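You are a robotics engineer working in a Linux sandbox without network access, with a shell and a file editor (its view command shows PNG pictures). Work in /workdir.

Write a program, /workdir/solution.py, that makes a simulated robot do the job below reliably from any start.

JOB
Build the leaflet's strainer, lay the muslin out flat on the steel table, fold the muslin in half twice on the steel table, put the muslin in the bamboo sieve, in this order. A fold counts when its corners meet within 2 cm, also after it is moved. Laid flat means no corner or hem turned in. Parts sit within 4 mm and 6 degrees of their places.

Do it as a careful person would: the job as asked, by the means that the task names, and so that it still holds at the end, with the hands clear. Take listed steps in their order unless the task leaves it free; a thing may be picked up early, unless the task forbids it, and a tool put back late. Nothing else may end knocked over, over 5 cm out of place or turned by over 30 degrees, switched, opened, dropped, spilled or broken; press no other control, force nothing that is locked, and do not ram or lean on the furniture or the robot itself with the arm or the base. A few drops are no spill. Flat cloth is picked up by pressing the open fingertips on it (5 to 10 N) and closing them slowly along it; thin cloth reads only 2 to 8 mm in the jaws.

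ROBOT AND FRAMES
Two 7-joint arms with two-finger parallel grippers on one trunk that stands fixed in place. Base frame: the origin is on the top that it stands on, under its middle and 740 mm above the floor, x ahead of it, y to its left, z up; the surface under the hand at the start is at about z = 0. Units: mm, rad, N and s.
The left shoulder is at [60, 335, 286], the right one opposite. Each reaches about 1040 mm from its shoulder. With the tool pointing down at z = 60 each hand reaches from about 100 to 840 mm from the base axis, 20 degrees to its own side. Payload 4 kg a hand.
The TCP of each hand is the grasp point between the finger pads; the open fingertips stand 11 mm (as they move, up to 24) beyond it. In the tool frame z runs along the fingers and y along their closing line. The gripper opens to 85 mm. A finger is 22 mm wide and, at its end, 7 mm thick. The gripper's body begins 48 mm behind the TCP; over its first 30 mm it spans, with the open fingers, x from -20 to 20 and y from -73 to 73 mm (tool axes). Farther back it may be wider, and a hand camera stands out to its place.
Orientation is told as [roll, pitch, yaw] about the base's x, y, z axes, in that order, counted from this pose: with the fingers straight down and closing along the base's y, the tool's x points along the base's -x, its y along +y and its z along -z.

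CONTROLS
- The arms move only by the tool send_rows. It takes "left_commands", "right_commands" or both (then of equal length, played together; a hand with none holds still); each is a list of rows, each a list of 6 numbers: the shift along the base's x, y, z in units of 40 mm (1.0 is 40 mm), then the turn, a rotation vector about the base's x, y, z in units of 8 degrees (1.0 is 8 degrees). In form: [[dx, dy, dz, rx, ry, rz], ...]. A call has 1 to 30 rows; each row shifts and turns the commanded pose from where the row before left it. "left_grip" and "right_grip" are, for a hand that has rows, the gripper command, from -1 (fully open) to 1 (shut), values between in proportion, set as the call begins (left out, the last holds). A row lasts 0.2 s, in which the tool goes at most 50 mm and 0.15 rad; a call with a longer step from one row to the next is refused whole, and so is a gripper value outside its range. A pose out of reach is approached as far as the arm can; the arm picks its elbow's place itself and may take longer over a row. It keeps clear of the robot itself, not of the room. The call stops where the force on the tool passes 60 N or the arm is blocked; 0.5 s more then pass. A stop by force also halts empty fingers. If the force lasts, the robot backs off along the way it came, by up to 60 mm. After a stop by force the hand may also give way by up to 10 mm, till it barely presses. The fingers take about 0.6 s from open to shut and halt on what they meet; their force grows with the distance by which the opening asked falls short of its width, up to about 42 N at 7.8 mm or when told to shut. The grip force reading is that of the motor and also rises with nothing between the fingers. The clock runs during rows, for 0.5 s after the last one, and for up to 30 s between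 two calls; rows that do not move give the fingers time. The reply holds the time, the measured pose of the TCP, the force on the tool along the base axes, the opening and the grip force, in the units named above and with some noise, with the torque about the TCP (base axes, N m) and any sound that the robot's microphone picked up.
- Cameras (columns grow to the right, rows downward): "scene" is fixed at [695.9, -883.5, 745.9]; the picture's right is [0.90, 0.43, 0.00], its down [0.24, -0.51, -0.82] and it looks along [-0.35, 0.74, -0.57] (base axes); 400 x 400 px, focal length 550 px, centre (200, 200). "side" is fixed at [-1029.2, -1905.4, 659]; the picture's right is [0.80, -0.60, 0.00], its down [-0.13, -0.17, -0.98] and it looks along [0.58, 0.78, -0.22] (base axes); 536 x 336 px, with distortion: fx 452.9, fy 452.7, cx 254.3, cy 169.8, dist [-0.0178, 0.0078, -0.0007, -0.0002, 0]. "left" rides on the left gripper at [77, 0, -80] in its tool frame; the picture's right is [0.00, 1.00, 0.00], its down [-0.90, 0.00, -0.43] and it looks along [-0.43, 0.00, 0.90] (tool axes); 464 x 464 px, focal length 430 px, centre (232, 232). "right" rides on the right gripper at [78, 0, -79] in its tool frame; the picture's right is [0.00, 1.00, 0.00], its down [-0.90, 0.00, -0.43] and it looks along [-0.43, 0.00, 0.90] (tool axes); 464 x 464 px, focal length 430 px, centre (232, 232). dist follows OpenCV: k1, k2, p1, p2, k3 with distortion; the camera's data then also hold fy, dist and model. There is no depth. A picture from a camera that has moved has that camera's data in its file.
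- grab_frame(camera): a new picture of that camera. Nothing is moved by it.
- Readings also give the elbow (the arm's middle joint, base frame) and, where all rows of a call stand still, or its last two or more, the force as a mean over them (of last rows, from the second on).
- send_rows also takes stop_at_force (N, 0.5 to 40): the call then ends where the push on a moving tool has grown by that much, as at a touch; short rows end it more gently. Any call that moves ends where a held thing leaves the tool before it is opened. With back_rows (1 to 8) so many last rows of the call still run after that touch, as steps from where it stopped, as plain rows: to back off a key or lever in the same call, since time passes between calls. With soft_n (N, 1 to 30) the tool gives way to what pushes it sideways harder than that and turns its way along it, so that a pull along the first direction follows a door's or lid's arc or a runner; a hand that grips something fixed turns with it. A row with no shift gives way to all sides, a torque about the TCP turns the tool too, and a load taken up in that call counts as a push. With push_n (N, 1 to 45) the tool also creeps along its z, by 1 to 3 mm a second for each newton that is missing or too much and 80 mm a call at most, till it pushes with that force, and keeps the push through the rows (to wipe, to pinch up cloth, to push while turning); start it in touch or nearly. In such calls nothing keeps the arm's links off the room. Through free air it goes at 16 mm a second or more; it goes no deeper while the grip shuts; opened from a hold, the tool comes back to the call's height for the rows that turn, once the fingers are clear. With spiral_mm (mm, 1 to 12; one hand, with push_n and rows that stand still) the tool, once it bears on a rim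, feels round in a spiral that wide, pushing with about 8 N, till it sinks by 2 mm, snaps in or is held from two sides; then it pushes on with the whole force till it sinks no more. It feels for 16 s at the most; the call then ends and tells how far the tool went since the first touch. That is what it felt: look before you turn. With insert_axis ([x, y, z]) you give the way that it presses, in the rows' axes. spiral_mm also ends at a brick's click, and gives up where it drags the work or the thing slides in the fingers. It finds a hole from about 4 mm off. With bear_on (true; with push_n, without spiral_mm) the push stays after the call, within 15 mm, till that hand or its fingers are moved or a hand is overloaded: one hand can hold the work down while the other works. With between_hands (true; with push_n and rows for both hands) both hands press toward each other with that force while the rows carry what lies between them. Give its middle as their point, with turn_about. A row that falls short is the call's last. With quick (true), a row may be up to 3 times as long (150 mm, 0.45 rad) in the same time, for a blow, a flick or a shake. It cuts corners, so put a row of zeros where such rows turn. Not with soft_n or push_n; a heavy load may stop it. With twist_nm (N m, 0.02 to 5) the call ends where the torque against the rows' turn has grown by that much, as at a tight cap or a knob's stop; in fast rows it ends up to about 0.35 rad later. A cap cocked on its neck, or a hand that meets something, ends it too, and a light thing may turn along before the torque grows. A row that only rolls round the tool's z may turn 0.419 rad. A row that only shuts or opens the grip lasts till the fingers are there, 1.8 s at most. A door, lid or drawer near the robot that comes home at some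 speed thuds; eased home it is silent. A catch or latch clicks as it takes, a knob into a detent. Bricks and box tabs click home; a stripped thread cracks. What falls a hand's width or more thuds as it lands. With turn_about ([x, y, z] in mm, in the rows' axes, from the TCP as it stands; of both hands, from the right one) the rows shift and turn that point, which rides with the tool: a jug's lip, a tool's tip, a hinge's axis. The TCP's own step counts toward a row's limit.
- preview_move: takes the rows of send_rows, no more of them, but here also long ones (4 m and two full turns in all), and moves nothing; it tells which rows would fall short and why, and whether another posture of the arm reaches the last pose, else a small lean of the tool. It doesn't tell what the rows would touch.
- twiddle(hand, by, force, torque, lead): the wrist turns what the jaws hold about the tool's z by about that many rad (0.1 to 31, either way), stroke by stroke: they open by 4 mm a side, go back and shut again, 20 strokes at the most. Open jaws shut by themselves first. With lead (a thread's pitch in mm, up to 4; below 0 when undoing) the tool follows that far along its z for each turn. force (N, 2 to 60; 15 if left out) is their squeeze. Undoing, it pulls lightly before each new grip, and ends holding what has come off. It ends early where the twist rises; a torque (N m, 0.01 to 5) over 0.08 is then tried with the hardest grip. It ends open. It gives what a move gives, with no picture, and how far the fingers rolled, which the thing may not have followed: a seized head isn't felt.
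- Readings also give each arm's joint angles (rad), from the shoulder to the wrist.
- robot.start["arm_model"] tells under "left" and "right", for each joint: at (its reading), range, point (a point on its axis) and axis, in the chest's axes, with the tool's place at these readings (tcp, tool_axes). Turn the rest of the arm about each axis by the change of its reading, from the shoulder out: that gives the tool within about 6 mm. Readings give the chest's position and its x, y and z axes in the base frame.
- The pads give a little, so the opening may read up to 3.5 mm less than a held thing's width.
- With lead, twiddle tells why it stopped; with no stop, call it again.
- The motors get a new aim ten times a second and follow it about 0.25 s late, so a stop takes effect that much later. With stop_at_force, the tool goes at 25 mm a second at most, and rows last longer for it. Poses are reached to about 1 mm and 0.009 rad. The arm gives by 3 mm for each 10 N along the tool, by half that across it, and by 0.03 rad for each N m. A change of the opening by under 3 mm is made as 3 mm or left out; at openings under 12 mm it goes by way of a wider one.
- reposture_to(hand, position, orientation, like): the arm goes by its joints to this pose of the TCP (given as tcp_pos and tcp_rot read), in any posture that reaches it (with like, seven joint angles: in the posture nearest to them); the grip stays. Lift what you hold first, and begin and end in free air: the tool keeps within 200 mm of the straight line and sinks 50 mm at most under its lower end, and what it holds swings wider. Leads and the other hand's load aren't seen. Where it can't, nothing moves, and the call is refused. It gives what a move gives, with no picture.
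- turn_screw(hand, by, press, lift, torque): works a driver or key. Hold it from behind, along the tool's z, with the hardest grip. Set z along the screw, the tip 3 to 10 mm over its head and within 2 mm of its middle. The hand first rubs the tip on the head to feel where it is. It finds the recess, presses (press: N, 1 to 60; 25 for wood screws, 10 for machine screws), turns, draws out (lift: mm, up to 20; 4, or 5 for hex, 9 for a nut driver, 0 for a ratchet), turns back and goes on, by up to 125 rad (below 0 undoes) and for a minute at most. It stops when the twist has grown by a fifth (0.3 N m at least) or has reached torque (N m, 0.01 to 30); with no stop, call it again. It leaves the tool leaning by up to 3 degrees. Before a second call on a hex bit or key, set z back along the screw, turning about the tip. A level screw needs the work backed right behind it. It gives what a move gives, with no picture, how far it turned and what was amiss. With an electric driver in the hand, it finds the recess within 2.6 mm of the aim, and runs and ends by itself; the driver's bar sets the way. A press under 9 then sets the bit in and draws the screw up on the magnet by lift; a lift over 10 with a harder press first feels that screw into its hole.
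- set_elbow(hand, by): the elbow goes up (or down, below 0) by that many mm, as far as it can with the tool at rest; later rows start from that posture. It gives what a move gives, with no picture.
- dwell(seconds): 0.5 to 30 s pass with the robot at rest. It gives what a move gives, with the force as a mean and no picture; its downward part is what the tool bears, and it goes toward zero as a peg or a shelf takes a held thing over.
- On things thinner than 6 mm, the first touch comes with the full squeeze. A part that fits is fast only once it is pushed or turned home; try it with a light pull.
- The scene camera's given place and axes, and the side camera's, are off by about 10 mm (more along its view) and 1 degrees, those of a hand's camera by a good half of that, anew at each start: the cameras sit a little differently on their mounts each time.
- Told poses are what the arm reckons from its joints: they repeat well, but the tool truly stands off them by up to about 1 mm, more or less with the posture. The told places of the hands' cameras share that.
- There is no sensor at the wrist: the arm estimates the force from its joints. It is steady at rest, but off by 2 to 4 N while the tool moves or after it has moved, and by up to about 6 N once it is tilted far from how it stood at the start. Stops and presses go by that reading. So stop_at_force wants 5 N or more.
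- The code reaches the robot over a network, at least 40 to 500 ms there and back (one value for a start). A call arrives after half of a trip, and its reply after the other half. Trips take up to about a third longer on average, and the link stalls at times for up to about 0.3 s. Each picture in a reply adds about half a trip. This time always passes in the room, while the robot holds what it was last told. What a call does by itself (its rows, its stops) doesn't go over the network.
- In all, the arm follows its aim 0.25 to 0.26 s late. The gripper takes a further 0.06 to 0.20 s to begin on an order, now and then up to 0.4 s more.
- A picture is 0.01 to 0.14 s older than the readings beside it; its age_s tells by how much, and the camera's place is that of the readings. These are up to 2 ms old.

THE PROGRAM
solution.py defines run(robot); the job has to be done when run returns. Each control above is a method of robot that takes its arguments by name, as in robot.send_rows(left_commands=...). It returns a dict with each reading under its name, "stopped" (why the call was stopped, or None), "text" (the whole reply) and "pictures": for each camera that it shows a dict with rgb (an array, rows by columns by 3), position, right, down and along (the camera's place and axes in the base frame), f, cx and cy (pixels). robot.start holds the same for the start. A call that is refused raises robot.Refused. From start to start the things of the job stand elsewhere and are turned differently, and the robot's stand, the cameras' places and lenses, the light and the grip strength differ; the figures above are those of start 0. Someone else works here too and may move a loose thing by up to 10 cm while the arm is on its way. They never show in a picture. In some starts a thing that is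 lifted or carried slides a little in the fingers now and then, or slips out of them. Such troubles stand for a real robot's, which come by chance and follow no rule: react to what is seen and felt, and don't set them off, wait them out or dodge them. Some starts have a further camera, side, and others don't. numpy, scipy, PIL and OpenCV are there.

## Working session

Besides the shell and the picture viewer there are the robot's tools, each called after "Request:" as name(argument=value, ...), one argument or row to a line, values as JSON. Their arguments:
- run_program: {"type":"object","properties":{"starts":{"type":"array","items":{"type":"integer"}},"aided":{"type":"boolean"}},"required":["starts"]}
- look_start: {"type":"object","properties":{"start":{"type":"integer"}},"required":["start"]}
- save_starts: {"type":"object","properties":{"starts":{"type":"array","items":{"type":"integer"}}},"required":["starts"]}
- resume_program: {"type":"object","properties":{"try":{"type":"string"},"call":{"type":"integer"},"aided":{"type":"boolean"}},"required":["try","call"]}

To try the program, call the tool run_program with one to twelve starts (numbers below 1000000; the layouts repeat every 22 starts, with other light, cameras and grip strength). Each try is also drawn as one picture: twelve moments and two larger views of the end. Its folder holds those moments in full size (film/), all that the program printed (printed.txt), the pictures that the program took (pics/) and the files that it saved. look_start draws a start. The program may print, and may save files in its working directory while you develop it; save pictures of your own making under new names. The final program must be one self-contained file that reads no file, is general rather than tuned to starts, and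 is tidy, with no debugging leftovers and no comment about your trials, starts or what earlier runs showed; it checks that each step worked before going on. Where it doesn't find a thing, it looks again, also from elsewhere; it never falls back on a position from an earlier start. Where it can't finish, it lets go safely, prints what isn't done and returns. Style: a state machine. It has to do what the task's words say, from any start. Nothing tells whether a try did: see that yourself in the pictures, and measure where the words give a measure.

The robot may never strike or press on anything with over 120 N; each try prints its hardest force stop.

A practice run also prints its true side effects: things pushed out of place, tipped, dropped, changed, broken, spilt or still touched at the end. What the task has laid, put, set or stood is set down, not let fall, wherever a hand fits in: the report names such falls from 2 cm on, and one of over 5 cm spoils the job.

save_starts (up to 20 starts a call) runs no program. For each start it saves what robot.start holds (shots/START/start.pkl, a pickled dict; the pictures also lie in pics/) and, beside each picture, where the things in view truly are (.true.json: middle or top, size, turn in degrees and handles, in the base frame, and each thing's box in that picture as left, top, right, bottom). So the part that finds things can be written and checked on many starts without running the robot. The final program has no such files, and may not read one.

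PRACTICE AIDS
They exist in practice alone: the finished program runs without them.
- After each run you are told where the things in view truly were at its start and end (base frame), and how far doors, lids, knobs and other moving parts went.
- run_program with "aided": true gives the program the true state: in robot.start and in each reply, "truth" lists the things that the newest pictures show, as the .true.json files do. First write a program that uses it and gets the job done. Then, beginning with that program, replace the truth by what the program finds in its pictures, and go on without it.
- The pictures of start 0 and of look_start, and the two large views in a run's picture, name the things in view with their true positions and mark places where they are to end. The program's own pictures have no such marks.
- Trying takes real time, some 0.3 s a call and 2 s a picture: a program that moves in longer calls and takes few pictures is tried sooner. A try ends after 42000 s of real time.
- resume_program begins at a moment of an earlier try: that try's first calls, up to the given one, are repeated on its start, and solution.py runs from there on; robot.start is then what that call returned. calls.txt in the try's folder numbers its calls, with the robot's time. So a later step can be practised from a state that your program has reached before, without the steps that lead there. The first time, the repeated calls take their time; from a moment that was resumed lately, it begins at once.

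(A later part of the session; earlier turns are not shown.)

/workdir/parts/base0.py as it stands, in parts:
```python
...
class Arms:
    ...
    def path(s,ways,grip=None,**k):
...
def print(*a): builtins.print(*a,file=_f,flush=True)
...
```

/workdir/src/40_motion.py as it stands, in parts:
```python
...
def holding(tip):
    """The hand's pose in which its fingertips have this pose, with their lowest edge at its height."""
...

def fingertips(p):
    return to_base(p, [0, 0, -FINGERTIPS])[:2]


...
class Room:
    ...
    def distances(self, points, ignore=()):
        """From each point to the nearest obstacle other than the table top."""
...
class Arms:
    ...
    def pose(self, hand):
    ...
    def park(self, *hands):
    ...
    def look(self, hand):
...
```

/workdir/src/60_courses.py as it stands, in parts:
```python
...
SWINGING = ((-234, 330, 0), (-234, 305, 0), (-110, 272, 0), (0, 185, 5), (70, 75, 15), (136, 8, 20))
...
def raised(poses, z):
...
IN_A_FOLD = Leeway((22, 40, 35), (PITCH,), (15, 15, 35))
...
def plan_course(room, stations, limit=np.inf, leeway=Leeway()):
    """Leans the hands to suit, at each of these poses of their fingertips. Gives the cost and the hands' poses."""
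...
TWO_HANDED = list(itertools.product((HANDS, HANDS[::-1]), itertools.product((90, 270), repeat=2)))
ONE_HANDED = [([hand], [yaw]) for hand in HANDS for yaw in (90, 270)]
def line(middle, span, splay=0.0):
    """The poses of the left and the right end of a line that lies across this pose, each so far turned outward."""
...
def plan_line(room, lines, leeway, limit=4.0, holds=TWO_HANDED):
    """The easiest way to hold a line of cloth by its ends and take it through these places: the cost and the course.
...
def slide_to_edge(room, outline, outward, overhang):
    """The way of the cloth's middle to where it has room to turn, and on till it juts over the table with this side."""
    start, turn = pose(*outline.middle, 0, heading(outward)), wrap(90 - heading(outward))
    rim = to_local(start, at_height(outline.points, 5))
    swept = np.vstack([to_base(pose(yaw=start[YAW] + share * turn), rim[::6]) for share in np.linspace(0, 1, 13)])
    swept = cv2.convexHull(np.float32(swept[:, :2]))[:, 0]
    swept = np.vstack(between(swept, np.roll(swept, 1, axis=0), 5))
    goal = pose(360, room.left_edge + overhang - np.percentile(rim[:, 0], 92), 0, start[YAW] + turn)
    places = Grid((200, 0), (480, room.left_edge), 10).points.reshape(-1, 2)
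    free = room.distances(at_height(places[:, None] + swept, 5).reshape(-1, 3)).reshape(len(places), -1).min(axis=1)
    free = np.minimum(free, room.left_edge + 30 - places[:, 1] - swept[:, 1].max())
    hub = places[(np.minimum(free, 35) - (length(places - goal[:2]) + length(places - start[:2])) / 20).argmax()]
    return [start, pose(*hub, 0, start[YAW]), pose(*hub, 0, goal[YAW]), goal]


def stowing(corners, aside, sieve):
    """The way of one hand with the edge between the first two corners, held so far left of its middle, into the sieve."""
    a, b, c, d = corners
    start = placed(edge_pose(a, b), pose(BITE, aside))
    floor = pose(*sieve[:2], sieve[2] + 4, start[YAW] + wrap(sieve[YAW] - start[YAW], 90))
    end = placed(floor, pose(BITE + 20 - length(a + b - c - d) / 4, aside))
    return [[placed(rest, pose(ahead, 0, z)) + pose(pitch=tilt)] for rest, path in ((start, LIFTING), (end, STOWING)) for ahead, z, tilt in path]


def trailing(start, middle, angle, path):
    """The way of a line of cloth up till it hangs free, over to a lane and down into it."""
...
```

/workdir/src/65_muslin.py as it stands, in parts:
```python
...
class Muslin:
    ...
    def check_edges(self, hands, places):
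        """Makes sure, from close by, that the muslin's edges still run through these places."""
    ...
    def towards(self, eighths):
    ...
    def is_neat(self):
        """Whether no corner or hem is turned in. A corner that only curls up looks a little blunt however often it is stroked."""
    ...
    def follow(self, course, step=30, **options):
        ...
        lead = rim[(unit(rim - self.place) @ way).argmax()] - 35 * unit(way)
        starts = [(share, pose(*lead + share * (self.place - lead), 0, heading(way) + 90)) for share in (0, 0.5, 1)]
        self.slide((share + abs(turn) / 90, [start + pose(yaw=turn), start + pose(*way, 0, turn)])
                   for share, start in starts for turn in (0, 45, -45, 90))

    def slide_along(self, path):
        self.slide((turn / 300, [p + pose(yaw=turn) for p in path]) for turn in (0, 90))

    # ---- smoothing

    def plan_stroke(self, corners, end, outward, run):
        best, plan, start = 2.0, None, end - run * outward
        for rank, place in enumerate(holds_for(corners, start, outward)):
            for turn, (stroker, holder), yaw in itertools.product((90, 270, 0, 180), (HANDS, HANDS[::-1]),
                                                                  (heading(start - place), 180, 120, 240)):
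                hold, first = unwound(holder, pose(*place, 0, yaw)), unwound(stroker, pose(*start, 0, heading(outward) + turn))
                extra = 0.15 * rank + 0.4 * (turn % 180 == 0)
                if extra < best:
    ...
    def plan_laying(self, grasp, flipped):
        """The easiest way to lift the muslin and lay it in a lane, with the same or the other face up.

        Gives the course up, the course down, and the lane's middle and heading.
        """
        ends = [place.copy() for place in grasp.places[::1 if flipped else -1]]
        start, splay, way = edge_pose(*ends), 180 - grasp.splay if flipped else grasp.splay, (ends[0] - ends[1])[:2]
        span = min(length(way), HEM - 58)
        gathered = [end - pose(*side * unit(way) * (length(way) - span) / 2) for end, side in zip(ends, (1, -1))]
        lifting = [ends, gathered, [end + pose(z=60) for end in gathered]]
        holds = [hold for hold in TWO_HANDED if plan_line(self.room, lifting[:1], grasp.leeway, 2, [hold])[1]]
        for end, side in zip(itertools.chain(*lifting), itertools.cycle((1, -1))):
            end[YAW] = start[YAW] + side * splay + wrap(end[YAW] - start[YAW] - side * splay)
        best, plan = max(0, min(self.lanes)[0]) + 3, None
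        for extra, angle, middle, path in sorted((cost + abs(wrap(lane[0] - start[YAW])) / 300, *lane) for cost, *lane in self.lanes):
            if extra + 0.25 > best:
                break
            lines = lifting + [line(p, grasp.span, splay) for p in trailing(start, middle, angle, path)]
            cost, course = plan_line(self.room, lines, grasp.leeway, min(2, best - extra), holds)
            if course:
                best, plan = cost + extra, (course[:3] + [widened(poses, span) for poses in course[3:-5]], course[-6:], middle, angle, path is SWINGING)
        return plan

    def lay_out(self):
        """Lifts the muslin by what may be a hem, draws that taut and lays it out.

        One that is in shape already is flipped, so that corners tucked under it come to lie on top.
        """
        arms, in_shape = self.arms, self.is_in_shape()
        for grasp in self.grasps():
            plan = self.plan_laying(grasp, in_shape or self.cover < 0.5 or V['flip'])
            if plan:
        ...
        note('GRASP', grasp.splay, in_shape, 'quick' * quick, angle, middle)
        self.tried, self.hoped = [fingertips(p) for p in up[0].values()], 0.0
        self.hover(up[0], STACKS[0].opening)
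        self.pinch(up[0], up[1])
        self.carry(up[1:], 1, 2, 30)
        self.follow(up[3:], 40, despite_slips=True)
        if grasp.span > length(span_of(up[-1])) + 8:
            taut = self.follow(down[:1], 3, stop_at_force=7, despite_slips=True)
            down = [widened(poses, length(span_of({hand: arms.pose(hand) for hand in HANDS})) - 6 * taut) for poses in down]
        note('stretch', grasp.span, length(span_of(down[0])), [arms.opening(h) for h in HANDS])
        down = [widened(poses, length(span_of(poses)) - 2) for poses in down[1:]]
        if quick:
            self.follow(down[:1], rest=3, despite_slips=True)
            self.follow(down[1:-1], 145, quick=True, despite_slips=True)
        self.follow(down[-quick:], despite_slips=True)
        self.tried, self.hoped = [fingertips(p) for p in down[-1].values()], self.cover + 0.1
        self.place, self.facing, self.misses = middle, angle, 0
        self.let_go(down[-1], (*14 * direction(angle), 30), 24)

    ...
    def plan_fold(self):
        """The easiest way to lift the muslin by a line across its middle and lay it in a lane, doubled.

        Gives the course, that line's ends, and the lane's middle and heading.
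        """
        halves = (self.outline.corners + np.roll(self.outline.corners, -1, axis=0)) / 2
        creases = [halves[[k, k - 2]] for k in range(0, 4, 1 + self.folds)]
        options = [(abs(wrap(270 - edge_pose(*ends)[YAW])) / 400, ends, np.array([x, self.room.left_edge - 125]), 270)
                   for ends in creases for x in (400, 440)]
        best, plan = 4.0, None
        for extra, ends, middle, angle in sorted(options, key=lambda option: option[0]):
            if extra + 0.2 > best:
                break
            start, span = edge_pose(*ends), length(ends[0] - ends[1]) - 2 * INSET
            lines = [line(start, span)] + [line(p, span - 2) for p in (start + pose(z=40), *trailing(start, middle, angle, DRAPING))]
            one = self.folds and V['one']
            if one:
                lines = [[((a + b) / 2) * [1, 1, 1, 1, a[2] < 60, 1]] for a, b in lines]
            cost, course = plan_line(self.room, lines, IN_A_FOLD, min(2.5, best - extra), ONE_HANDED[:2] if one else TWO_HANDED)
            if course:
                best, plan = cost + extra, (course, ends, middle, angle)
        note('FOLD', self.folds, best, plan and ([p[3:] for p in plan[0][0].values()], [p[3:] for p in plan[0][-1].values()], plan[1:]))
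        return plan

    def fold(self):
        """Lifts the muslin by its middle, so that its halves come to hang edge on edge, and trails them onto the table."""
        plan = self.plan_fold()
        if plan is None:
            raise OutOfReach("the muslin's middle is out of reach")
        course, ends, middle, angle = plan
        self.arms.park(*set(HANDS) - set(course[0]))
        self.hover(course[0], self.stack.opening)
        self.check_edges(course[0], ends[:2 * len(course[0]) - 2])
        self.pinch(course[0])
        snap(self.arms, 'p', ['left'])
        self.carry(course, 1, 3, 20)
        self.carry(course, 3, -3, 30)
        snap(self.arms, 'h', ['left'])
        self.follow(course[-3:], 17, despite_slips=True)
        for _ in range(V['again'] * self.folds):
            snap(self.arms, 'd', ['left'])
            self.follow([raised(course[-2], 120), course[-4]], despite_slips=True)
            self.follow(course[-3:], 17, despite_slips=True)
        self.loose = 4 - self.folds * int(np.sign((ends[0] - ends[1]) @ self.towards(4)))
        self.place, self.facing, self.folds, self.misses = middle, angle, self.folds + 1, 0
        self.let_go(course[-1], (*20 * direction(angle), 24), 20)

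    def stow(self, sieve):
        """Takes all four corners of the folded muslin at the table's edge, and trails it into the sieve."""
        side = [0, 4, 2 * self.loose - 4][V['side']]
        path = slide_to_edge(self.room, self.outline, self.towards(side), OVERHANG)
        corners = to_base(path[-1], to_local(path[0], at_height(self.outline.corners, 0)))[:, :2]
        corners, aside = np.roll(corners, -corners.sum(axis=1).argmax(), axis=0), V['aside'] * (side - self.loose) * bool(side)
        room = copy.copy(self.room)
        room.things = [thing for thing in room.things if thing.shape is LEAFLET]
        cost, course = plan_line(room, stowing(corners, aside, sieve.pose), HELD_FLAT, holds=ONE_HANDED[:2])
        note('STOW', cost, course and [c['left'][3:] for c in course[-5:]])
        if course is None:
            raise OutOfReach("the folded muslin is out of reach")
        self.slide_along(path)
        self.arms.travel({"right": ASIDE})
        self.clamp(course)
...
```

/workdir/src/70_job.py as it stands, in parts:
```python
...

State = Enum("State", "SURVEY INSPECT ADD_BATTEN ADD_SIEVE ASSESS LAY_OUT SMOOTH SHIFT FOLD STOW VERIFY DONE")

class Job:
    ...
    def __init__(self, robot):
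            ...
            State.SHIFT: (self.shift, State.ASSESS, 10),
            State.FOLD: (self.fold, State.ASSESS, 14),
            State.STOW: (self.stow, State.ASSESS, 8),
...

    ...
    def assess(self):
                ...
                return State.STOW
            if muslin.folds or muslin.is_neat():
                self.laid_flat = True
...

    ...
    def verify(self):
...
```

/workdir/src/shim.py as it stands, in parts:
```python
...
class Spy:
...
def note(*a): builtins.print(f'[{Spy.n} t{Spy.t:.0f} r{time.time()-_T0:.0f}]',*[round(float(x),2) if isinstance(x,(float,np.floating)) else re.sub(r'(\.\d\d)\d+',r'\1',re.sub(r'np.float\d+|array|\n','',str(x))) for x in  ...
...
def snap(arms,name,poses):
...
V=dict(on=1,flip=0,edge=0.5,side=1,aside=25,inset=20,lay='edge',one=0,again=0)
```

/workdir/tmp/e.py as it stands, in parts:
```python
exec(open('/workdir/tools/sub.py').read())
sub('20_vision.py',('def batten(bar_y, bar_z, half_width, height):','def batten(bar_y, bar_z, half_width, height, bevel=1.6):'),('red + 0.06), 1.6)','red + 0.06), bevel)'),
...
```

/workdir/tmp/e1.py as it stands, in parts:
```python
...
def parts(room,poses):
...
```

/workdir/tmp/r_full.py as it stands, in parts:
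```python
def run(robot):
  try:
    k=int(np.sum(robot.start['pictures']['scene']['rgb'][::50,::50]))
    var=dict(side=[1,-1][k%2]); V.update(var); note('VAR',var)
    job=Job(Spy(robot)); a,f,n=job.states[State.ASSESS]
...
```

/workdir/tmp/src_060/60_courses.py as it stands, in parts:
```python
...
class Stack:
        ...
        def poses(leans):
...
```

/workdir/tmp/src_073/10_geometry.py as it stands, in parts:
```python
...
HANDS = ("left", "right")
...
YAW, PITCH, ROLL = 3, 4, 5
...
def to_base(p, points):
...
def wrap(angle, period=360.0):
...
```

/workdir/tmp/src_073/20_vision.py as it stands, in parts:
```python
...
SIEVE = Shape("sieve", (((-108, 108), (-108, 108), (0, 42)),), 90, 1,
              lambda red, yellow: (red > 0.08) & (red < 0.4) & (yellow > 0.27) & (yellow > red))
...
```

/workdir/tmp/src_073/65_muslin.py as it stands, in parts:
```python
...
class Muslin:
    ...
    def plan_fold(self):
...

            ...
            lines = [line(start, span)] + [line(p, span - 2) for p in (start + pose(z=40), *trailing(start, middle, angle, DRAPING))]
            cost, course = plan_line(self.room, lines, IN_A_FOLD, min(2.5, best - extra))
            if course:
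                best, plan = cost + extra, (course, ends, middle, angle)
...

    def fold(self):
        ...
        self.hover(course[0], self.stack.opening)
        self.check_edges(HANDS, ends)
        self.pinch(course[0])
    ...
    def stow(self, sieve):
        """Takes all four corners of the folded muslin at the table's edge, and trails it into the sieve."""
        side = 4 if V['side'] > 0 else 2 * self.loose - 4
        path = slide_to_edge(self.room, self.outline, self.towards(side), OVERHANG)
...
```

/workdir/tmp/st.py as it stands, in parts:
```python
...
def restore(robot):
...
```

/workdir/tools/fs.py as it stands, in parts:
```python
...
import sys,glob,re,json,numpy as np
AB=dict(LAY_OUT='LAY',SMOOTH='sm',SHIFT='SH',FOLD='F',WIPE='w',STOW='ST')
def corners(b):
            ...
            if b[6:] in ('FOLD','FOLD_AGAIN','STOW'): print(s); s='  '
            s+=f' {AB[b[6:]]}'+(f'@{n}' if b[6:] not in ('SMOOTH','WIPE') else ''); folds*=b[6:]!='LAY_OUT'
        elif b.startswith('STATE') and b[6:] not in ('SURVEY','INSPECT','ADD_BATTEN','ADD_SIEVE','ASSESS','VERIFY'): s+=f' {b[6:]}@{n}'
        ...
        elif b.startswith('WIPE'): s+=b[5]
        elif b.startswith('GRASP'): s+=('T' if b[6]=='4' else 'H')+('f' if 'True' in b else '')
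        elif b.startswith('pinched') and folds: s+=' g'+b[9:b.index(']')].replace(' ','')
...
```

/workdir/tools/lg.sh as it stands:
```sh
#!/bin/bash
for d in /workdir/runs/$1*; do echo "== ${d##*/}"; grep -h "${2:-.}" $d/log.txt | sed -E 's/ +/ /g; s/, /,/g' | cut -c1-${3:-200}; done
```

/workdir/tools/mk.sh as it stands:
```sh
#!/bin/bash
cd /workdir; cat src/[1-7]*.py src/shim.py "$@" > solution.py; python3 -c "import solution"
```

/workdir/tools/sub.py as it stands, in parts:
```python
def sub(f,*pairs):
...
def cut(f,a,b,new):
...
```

```bash
cd /workdir && tools/lg.sh 077 . 230; python3 tools/pk.py 4 0.8 $(grep snap runs/077*/log.txt | sed -E 's/^\[([0-9]+).*/\1/' | xargs printf 'runs/077_start137/p%03d.pkl ')
```

```text
== 077_start137
[3 t468 r3] LOOK 2 0.49 [312.7 155.6 319.5 156.8] [2.5 2.3 8.8 2.6] [396.4 322.7] [([[557,392,1],[243,398,5],[239,398,6],[547,389,2]],13.0,0.5,[4,10,304,308,314,318])]
[8 t482 r32] pinched [1.9]
[10 t485 r48] snap h [[371,382,38],[374,373,31],[361,385,39],[393,381,50]] [10,12,19,25,28,34]
[13 t493 r108] snap t0 [[315,381,1],[337,387,6],[330,383,4],[321,373,2]] [8,10,14,15,22,23]
[17 t502 r165] snap t45 [[318,385,1],[339,390,1],[393,385,1],[320,374,2]] [11,22,25,54,74,75]
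[21 t511 r230] snap low0 [[324,392,1],[339,388,1],[390,386,1],[325,381,2]] [11,16,16,51,65,66]
[25 t521 r292] snap low60 [[343,390,1],[356,392,2],[383,390,1],[331,374,1]] [13,20,27,31,40,54]
[30 t535 r384] snap low60r [[486,379,12],[449,391,19],[412,390,19],[477,381,10]] [9,31,37,40,66,75]
[34 t548 r467] snap t0 [[340,396,1],[360,390,3],[387,389,1],[331,385,1]] [14,21,27,29,48,56]
[40 t555 r483] LOOK 2 0.24 [150.8 163.4 166.3 146.3] [20.1 6.8 14.9 7.9] [403.7 315.7] [([[340,396,1],[360,391,3],[387,389,1],[331,385,1]],23.0,0.25,[14,21,27,30,48,56])]
```

View /workdir/tmp/v.png

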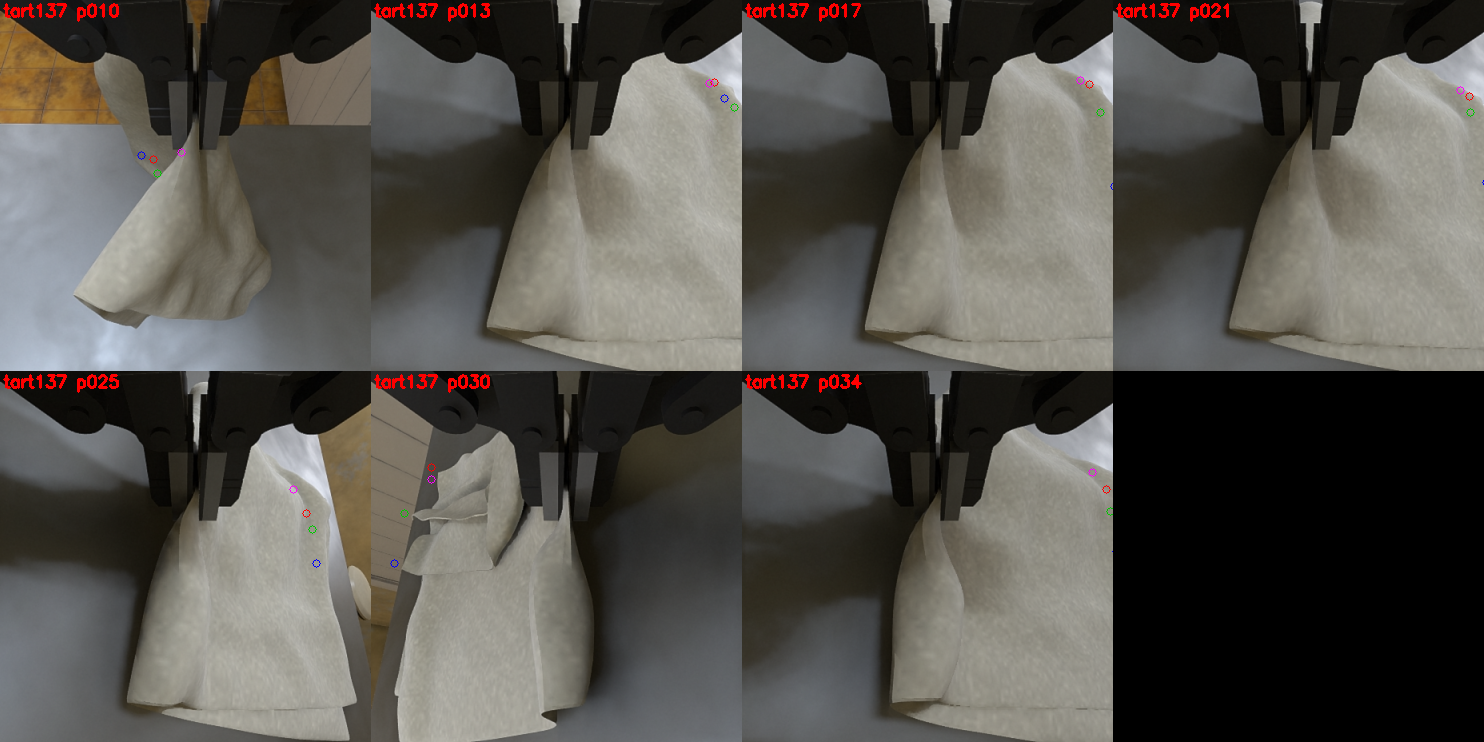

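```bash
cd /workdir && cat > tmp/r.py <<'E'
def run(robot):
  try:
    job=restore(Spy(robot)); M=job.muslin; arms=M.arms
    M.folds=1; M.facing=270; M.place=np.array([400,M.room.left_edge-120]); V.update(again=1)
    M.look(); M.slide_along(slide_to_edge(M.room,M.outline,M.towards(6),-45)); M.look(); M.fold(); M.look(); M.stow(job.strainer.parts[SIEVE][0]); job.verify()
  except Exception as e: note(traceback.format_exc()); print('EXC',e)
E
tools/mk.sh tmp/st.py tmp/r.py; cat > tools/sn.sh <<'E'
#!/bin/bash
# sn.sh COLS SCALE RUN [pattern]: the snaps of a run
cd /workdir; python3 tools/pk.py $1 $2 $(for d in runs/$3*; do grep "${4:-snap}" $d/log.txt | sed -E 's/^\[([0-9]+).*/\1/' | xargs -r printf "$d/p%03d.pkl "; done)
E
chmod +x tools/sn.sh
```

```text
(no output)
```

Request:
resume_program(
  try="074_start137",
  call=228,
  aided=true,
)

```text
start 137: the program ran to its end; ended at 601 s after 62 calls; force stops 0; side effects: none; picture: runs/078_start137/film.png
truly, at the start (base frame, mm): sieve batten middle [433.0, 271.0, 13.0], turned -93.0 degrees; sieve batten middle [573.0, 263.0, 13.0], turned -107.0 degrees; bamboo sieve middle [277.0, 225.0, 21.0], turned 8.0 degrees; muslin middle [345.0, -60.0, 15.0], its own corners [[461.0, -95.0, 3.0], [402.0, -29.0, 1.0], [254.0, -65.0, 1.0], [276.0, -157.0, 1.0]], 25% lying open; steel table top [320.0, -4.0, 0.0], turned 90.0 degrees; bamboo sieve top [277.0, 225.0, 4.0], turned -172.0 degrees; strainer leaflet middle [576.0, -129.0, 133.0], turned -91.0 degrees; light switch rocker middle [735.0, 200.0, 453.0], turned to 7.0 degrees (shut -7.0, open 7.0); blue syrup pan middle [340.0, -320.0, 38.0], turned 0.0 degrees
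truly, at the end (base frame, mm): sieve batten middle [340.0, -375.0, 79.0], turned 0.0 degrees; sieve batten middle [339.0, -266.0, 79.0], turned -180.0 degrees; bamboo sieve middle [340.0, -320.0, 104.0], turned 0.0 degrees; muslin middle [350.0, -340.0, 93.0], its own corners [[410.0, -257.0, 92.0], [412.0, -255.0, 94.0], [412.0, -256.0, 95.0], [411.0, -261.0, 90.0]], 25% lying open; steel table top [320.0, -4.0, 0.0], turned 90.0 degrees; bamboo sieve top [340.0, -320.0, 87.0], turned -180.0 degrees; blue syrup pan middle [340.0, -320.0, 38.0], turned 0.0 degrees; strainer leaflet middle [576.0, -129.0, 133.0], turned -91.0 degrees; light switch rocker middle [735.0, 200.0, 453.0], turned to 7.0 degrees (shut -7.0, open 7.0)
truly, parts that move: light switch rocker turns from -7 (shut) to 7 (open) degrees: 7 at the start, 7 to 7 on the way, 7 at the end
```

```bash
cd /workdir && tools/lg.sh 078 . 230; tools/sn.sh 4 0.8 078 'snap\|END'
```

```text
== 078_start137
[3 t468 r3] LOOK 2 0.5 [312.9 155.7 319.2 156.4] [2.5 2.1 9. 2.5] [396.3 322.7] [([[557,392,1],[243,398,5],[239,398,6],[547,389,2]],13.0,0.5,[4,10,304,308,314,318])]
[3 t468 r4] SLIDE 0.0 [{'left': ([396.3,322.7,24. ,270.1,0. ,0. ])},{'left': ([370. ,260. ,24. ,270.1,0. ,0. ])},{'left': ([370.,260.,24.,180.,0.,0.])},{'left': ([360. ,246.1,24. ,180. ,0. ,0. ])}]
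[13 t490 r52] LOOK 2 0.5 [314.1 156. 315.7 157.3] [6.7 3.2 2.1 2. ] [361.2 244.1] [([[436,87,1],[439,398,5],[438,402,6],[432,96,2]],13.0,0.5,[4,10,302,306,311,315])]
[13 t490 r53] FOLD 1 0.3 ([([180.6,-6. ,0. ]),([360.6,-24. ,0. ])],[([186.,-12.,-22.]),([366.,-24.,34.])],(([[439.8,244.5],[283.2,243. ]]),([440.,323.]),270))
[17 t500 r61] hems [(3.50),(3.20),(2.00),None,(3.20),(3.80)]
[17 t500 r61] hems [(-2.49),(-1.29),None,(-0.39),(-0.99),(-3.09)]
[20 t509 r126] pinched [3.6,3.1]
[21 t509 r127] snap p [[439,110,1],[446,373,5],[446,377,6],[435,118,2]] [4,9,255,259,263,267]
[24 t515 r185] snap h [[512,493,46],[511,494,47],[512,493,53],[504,489,55]] [2,6,7,9,12,13]
[26 t520 r246] snap d [[511,382,4],[514,385,8],[515,384,9],[513,377,3]] [2,5,6,7,9,9]
[35 t541 r341] LOOK 2 0.23 [156. 151.1 158.4 144.8] [6.7 3. 3.1 1.8] [432.5 313.4] [([[508,382,4],[510,385,8],[510,384,9],[510,377,3]],24.0,0.25,[1,5,5,6,9,9])]
[35 t541 r342] STOW 0.27 [([180.5,0. ,50. ]),([180.5,0. ,50. ]),([180.5,0. ,48. ]),([180.5,0. ,44. ]),([180.5,0. ,40. ])]
[35 t541 r342] SLIDE 0.0 [{'left': ([432.5,313.4,24. ,177.8,0. ,0. ])},{'left': ([410. ,340. ,24. ,177.8,0. ,0. ])},{'left': ([410.,340.,24.,180.,0.,0.])},{'left': ([360.,401.,24.,180.,0.,0.])}]
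[46 t566 r397] snap b [[434,470,-7],[436,475,-2],[437,473,-1],[436,465,-5]] [2,6,7,7,9,10]
[49 t571 r410] pinched [2.9] [-3.2 -1.6 9.2]
[50 t571 r411] snap c [[434,473,0],[435,477,3],[436,477,7],[436,468,-1]] [4,5,5,8,10,12]
[54 t582 r512] snap o [[414,-435,290],[416,-434,293],[418,-438,299],[411,-437,287]] [4,5,7,8,10,14]
[56 t588 r567] snap e [[411,-267,120],[413,-266,123],[414,-268,126],[411,-269,114]] [4,4,6,7,10,12]
[62 t601 r603] END 0.98 0.0 [([[410,-257,92],[412,-255,94],[412,-256,95],[411,-261,90]],113.0,0.25,[1,3,4,5,7,7])]
```

View /workdir/tmp/v.png

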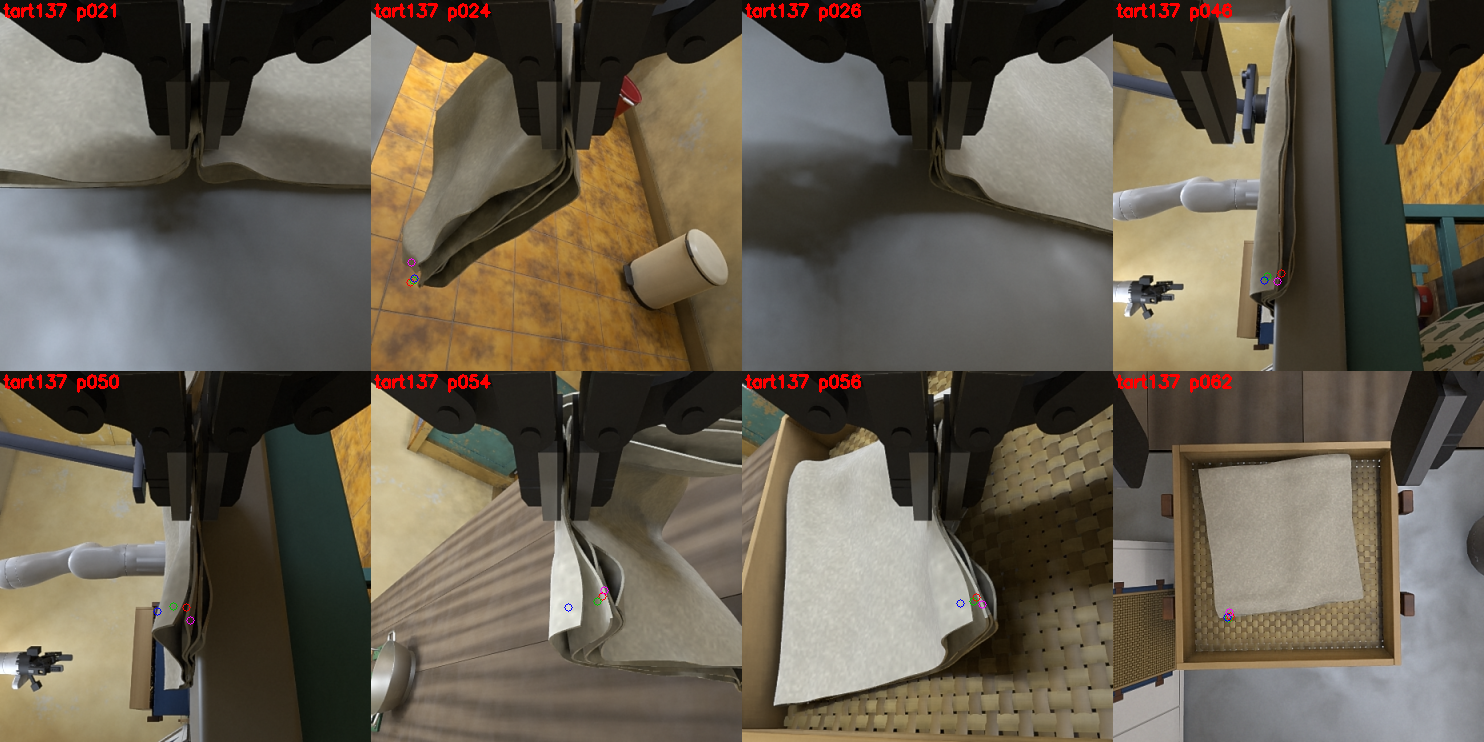

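```bash
cd /workdir && sed -n '/^\[160 /,/^\[180 /p' runs/073_start130/log.txt | sed -E 's/ +/ /g; s/, /,/g' | cut -c1-330; echo; sed -n '/^\[165 /,/^\[187 /p' runs/073_start133/log.txt | sed -E 's/ +/ /g; s/, /,/g' | cut -c1-330; grep -B3 -h "SETBACK.*measured one" runs/073_start13[46]/log.txt | cut -c1-300
```

```text
[160 t354 r571] LOOK 2 0.79 [340.5 316.7 258.7 258.7] [27.4 56.8 22. 7.9] [228.1 151.5] [([[241,362,11],[331,143,1],[164,-51,5],[89,146,10]],32.0,0.79,[211,237,242,256,264,420])]
[160 t354 r571] STATE LAY_OUT
[160 t354 r571] PAIR [(1.86),(2.12),(2.26)]
[160 t354 r574] GRASP 0 False
[165 t372 r609] pinched [1.6,2.0]
[168 t379 r667] stretch 259 174.37 [2.0,2.0]
[169 t385 r700] ! send_rows ['left hand out of reach,approached as far as the arm can: row 11 (row 11: the arm would meet the other arm; short by 5.0 mm and 0.0 rad)']
[172 t389 r712] STATE ASSESS
[173 t390 r713] ! send_rows ['left hand out of reach,approached as far as the arm can: row 1 (row 1: the arm would meet the other arm; short by 10.0 mm and 0.14 rad)']
[174 t391 r714] SETBACK the left hand fell short of its place
[174 t391 r714] STATE ASSESS
[175 t394 r717] ! send_rows ['left hand out of reach,approached as far as the arm can: row 11 (row 11: joint 3,7 at its end (1 is at the shoulder); short by 5.0 mm and 0.14 rad)']
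[176 t398 r720] ! reposture_to []
[176 t398 r720] SETBACK the left hand fell short of its place
[176 t398 r720] STATE ASSESS
[177 t399 r720] ! send_rows ['left hand out of reach,approached as far as the arm can: row 1 (row 1: joint 3,7 at its end (1 is at the shoulder); short by 23.0 mm and 0.12 rad)']
[178 t400 r722] ! reposture_to []
[178 t400 r722] SETBACK the left hand fell short of its place
[178 t400 r722] STATE ASSESS
[179 t401 r723] ! send_rows ['left hand out of reach,approached as far as the arm can: row 1 (row 1: joint 3,7 at its end (1 is at the shoulder); short by 22.0 mm and 0.10 rad)']
[179 t401 r723] SETBACK the left hand fell short of its place
[179 t401 r723] STATE ASSESS
[180 t402 r723] ! send_rows ['left hand out of reach,approached as far as the arm can: row 1 (row 1: joint 3,7 at its end (1 is at the shoulder); short by 23.0 mm and 0.12 rad)']

[165 t399 r1006] LOOK 2 0.56 [310.1 210.2 266.9 175.9] [31.1 10.7 8.4 3.6] [330.5 264.5] [([[416,106,1],[490,306,20],[241,402,12],[202,279,18]],35.0,0.57,[129,214,267,276,289,344])]
[165 t399 r1006] STATE LAY_OUT
[165 t399 r1006] PAIR [(1.02),(1.46),(1.81)]
[165 t399 r1008] GRASP 0 False
[169 t417 r1093] pinched [4.5,1.9]
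[172 t426 r1193] stretch 259 160.15 [2.4,1.9]
[173 t432 r1260] ! send_rows ['left hand out of reach,approached as far as the arm can: row 9 (row 9: the arm would meet the other arm; short by 10.0 mm and 0.0 rad)']
[176 t437 r1276] STATE ASSESS
[177 t440 r1279] ! send_rows ['stops so far: 1','stopped in row 11 (right hand): the arm was blocked (hand on the other arm); the commanded pose is now the measured one']
[177 t440 r1279] SETBACK stopped in row 11 (right hand): the arm was blocked (hand on the other arm); the commanded pose is now the measured one
[177 t440 r1279] STATE ASSESS
[178 t442 r1281] ! send_rows ['stops so far: 2','stopped in row 6 (left hand): the arm was blocked (hand on the other arm); the commanded pose is now the measured one']
[178 t442 r1281] SETBACK stopped in row 6 (left hand): the arm was blocked (hand on the other arm); the commanded pose is now the measured one
[178 t442 r1281] STATE ASSESS
[179 t443 r1284] ! send_rows ['stops so far: 3','stopped in row 6 (left hand): the arm was blocked (hand on the other arm); the commanded pose is now the measured one']
[179 t443 r1284] SETBACK stopped in row 6 (left hand): the arm was blocked (hand on the other arm); the commanded pose is now the measured one
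[179 t443 r1284] STATE ASSESS
[180 t445 r1285] ! send_rows ['stops so far: 4','stopped in row 6 (left hand): the arm was blocked (hand on the other arm); the commanded pose is now the measured one']
[180 t445 r1285] SETBACK stopped in row 6 (left hand): the arm was blocked (hand on the other arm); the commanded pose is now the measured one
[180 t445 r1285] STATE ASSESS
[181 t447 r1287] ! send_rows ['stops so far: 5','stopped in row 5 (left hand): the arm was blocked (hand on the other arm); the commanded pose is now the measured one']
[181 t447 r1287] SETBACK stopped in row 5 (left hand): the arm was blocked (hand on the other arm); the commanded pose is now the measured one
[181 t447 r1287] STATE ASSESS
[182 t449 r1289] ! send_rows ['stops so far: 6','stopped in row 6 (right hand): the arm was blocked (hand on the other arm); the commanded pose is now the measured one']
[182 t449 r1289] SETBACK stopped in row 6 (right hand): the arm was blocked (hand on the other arm); the commanded pose is now the measured one
[182 t449 r1289] STATE ASSESS
[183 t450 r1292] ! send_rows ['stops so far: 7','stopped in row 6 (left hand): the arm was blocked (hand on the other arm); the commanded pose is now the measured one']
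[183 t450 r1292] SETBACK stopped in row 6 (left hand): the arm was blocked (hand on the other arm); the commanded pose is now the measured one
[183 t450 r1292] STATE ASSESS
[184 t454 r1294] ! send_rows ['stops so far: 7']
[185 t457 r1297] ! reposture_to ['stops so far: 7']
[187 t457 r1299] LOOK 2 0.31 [141. 170.9 191. 160.5] [ 1.7 4.5 9.6 14.2] [234.7 105.8] [([[339,79,4],[191,213,7],[117,83,4],[274,37,20]],46.0,0.32,[79,150,164,195,200,222])]
[225 t516 r1435] GRASP 45 False
[229 t533 r1537] pinched [6.7, 2.2]
[230 t534 r1554]    ! send_rows ['stopped in row 3 (left hand): the held thing left the tool; the commanded pose is now the measured one']
[234 t540 r1588] SETBACK stopped in row 3 (left hand): the held thing left the tool; the commanded pose is now the measured one
--
[283 t698 r2069] GRASP 45 False
[287 t714 r2211] pinched [2.0, 4.8]
[288 t715 r2229]    ! send_rows ['stopped in row 3 (right hand): the held thing left the tool; the commanded pose is now the measured one']
[292 t721 r2283] SETBACK stopped in row 3 (right hand): the held thing left the tool; the commanded pose is now the measured one
```

```bash
cd /workdir && cat > tmp/ed.py <<'E'
exec(open('/workdir/tools/sub.py').read())
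sub('60_courses.py',("BITE + 20 - length","BITE + 33 - length"),
("""    goal = pose(360, room.left_edge + overhang - np.percentile(rim[:, 0], 92), 0, start[YAW] + turn)
""","""    goals = [pose(x, room.left_edge + overhang - np.percentile(rim[:, 0], 92), 0, start[YAW] + turn) for x in (360, 340, 320, 300)]
    goal = max(goals, key=lambda p: min(room.distances(to_base(p, rim)).min(), 45))
"""))
cut('65_muslin.py',"            lines = lifting + [line(p, grasp.span","    def lay_out(self)","""            *over, lane = trailing(start, middle, angle, path[:1])
            lines = lifting + [line(p, span, splay) for p in (*over, lane)]
            down = trailing(lane, middle, angle, path)[1:]
            cost, course = plan_line(self.room, lines + [line(p, grasp.span, splay) for p in down], grasp.leeway, min(2, best - extra), holds)
            if course:
                best, plan = cost + extra, (course[:-len(path)], course[-len(path):], middle, angle, path is SWINGING)
        return plan

""")
sub('65_muslin.py',
("""- 6 * taut) for poses in down]
""","""- 6 * taut) for poses in down]
            if taut:
                down = plan_course(self.room, [{hand: tip_of(p) for hand, p in poses.items()} for poses in down])[1]
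"""),
("""            one = self.folds and V['one']
            if one:
                lines = [[((a + b) / 2) * [1, 1, 1, 1, a[2] < 60, 1]] for a, b in lines]
            cost, course = plan_line(self.room, lines, IN_A_FOLD, min(2.5, best - extra), ONE_HANDED[:2] if one else TWO_HANDED)
""","""            cost, course = plan_line(self.room, lines, IN_A_FOLD, min(2.5, best - extra))
"""),
("""        self.arms.park(*set(HANDS) - set(course[0]))
""",""),("self.check_edges(course[0], ends[:2 * len(course[0]) - 2])","self.check_edges(HANDS, ends)"),
("""        for _ in range(V['again'] * self.folds):
            snap(self.arms, 'd', ['left'])
            self.follow([raised(course[-2], 120), course[-4]], despite_slips=True)
            self.follow(course[-3:], 17, despite_slips=True)
""",""),
("side = [0, 4, 2 * self.loose - 4][V['side']]","side = 4"),
("""    # ---- smoothing
""","""    def turn(self):
        \"\"\"Slides it round till its crease faces the robot.\"\"\"
        self.slide_along(slide_to_edge(self.room, self.outline, self.towards(6), -35))

    # ---- smoothing
"""))
sub('40_motion.py',("""def fingertips(p):""","""def tip_of(p):
    \"\"\"The other way round.\"\"\"
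    return 2 * p - holding(p)


def fingertips(p):"""))
sub('70_job.py',("SMOOTH SHIFT FOLD","SMOOTH SHIFT TURN FOLD"),("            State.FOLD: (self","            State.TURN: (self.turn, State.ASSESS, 10),\n            State.FOLD: (self"),
("""            if muslin.folds or muslin.is_neat():""","""            if muslin.folds and abs(wrap(muslin.facing - 180)) > 20:
                return State.TURN
            if muslin.folds or muslin.is_neat():"""),
("""    def fold(self):""","""    def turn(self):
        self.muslin.turn()
        return State.ASSESS

    def fold(self):"""))
E
python3 tmp/ed.py; sed -i "s/var=dict(side=\[1,-1\]\[k%2\])/var=dict(lay=['edge','quick'][k%2])/" tmp/r_full.py; sed -i "s/WIPE='w'/TURN='tu'/; s/not in ('SMOOTH','WIPE')/not in ('SMOOTH','TURN')/; s/+('f' if 'True' in b else '')/+('f' if 'True' in b else '')+('q' if 'quick' in b else '')/" tools/fs.py; tools/mk.sh tmp/r_full.py
python3 tools/t_rig.py '073*137' 0:0:lay_out,1:0:lay_out,2:0:lay_out,4:0:fold,6:1:turn | cut -c1-200; python3 tools/t_rig.py '073*133' 0:0:lay_out,2:0:lay_out,3:0:lay_out,15:0:fold | cut -c1-200;  python3 tools/t_rig.py '073*130' 0:0:lay_out,1:0:lay_out | cut -c1-200
```

```text
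PAIR [(1.83), (2.37), (2.55)]
GRASP 45 False  270 [290. 248.]
pinched [2, 2]
stretch 287 287.0 [2, 2]
-- lay_out cpu 2 robot 34
PAIR [(0.71), (0.84), (0.87)]
GRASP 0 False  270 [320. 248.]
pinched [2, 2]
stretch 259 259.0 [2, 2]
-- lay_out cpu 1 robot 28
GRASP 0 True  270 [320. 248.]
pinched [2, 2]
stretch 259 259.0 [2, 2]
-- lay_out cpu 1 robot 28
FOLD 0 0.15 ([array([225.7,   0. ,   0. ]), array([225.7,   0. ,   0. ])], [array([180.,   0., -22.]), array([180.,   0., -34.])], (array([[467.1, 318.9],       [
hems [None, None, (0.050000000000066436), (-0.09999999999993392), (-0.6999999999999353), (-0.999999999999936)]
hems [None, None, None, None, None, (3.0500000000000735)]
pinched [2, 2]
-- fold cpu 1 robot 26
SLIDE 0.0 [{'right': array([359. , 250.9,  24. , 272. ,   0. ,   0. ])}, {'right': array([360., 250.,  24., 272.,   0.,   0.])}, {'right': array([360., 250.,  2
-- turn cpu 0 robot 16
PAIR [(2.38), (2.78), (3.02)]
GRASP 45 False  270 [290. 299.]
pinched [2, 2]
stretch 287 287.0 [2, 2]
-- lay_out cpu 1 robot 33
PAIR [(2.91), (3.11), (3.74)]
GRASP 45 False  270 [290. 299.]
pinched [2, 2]
stretch 287 287.0 [2, 2]
-- lay_out cpu 1 robot 28
PAIR [(0.72), (2.06), (2.41)]
GRASP 0 False  270 [290. 299.]
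pinched [2, 2]
stretch 259 259.0 [2, 2]
-- lay_out cpu 1 robot 30
FOLD 0 1.26 ([array([ 36.8, -12. ,   0. ]), array([216.8,  -6. ,   0. ])], [array([  6., -12.,  22.]), array([180.,  -6., -34.])], (array([[359.1, 216.1],       [
hems [None, None, (1.100000000000069), (0.5000000000000675), (0.8000000000000682), (0.8000000000000682)]
hems [None, None, None, None, None, None]
pinched [2, 2]
-- fold cpu 2 robot 27
PAIR [(1.58), (2.38), (2.92)]
GRASP 45 False quick 225 [250 140]
pinched [2, 2]
stretch 287 287.0 [2, 2]
-- lay_out cpu 2 robot 29
PAIR [(2.12), (2.16), (2.26)]
GRASP 0 False quick 135 [250 140]
pinched [2, 2]
stretch 259 259.0 [2, 2]
-- lay_out cpu 1 robot 32
```

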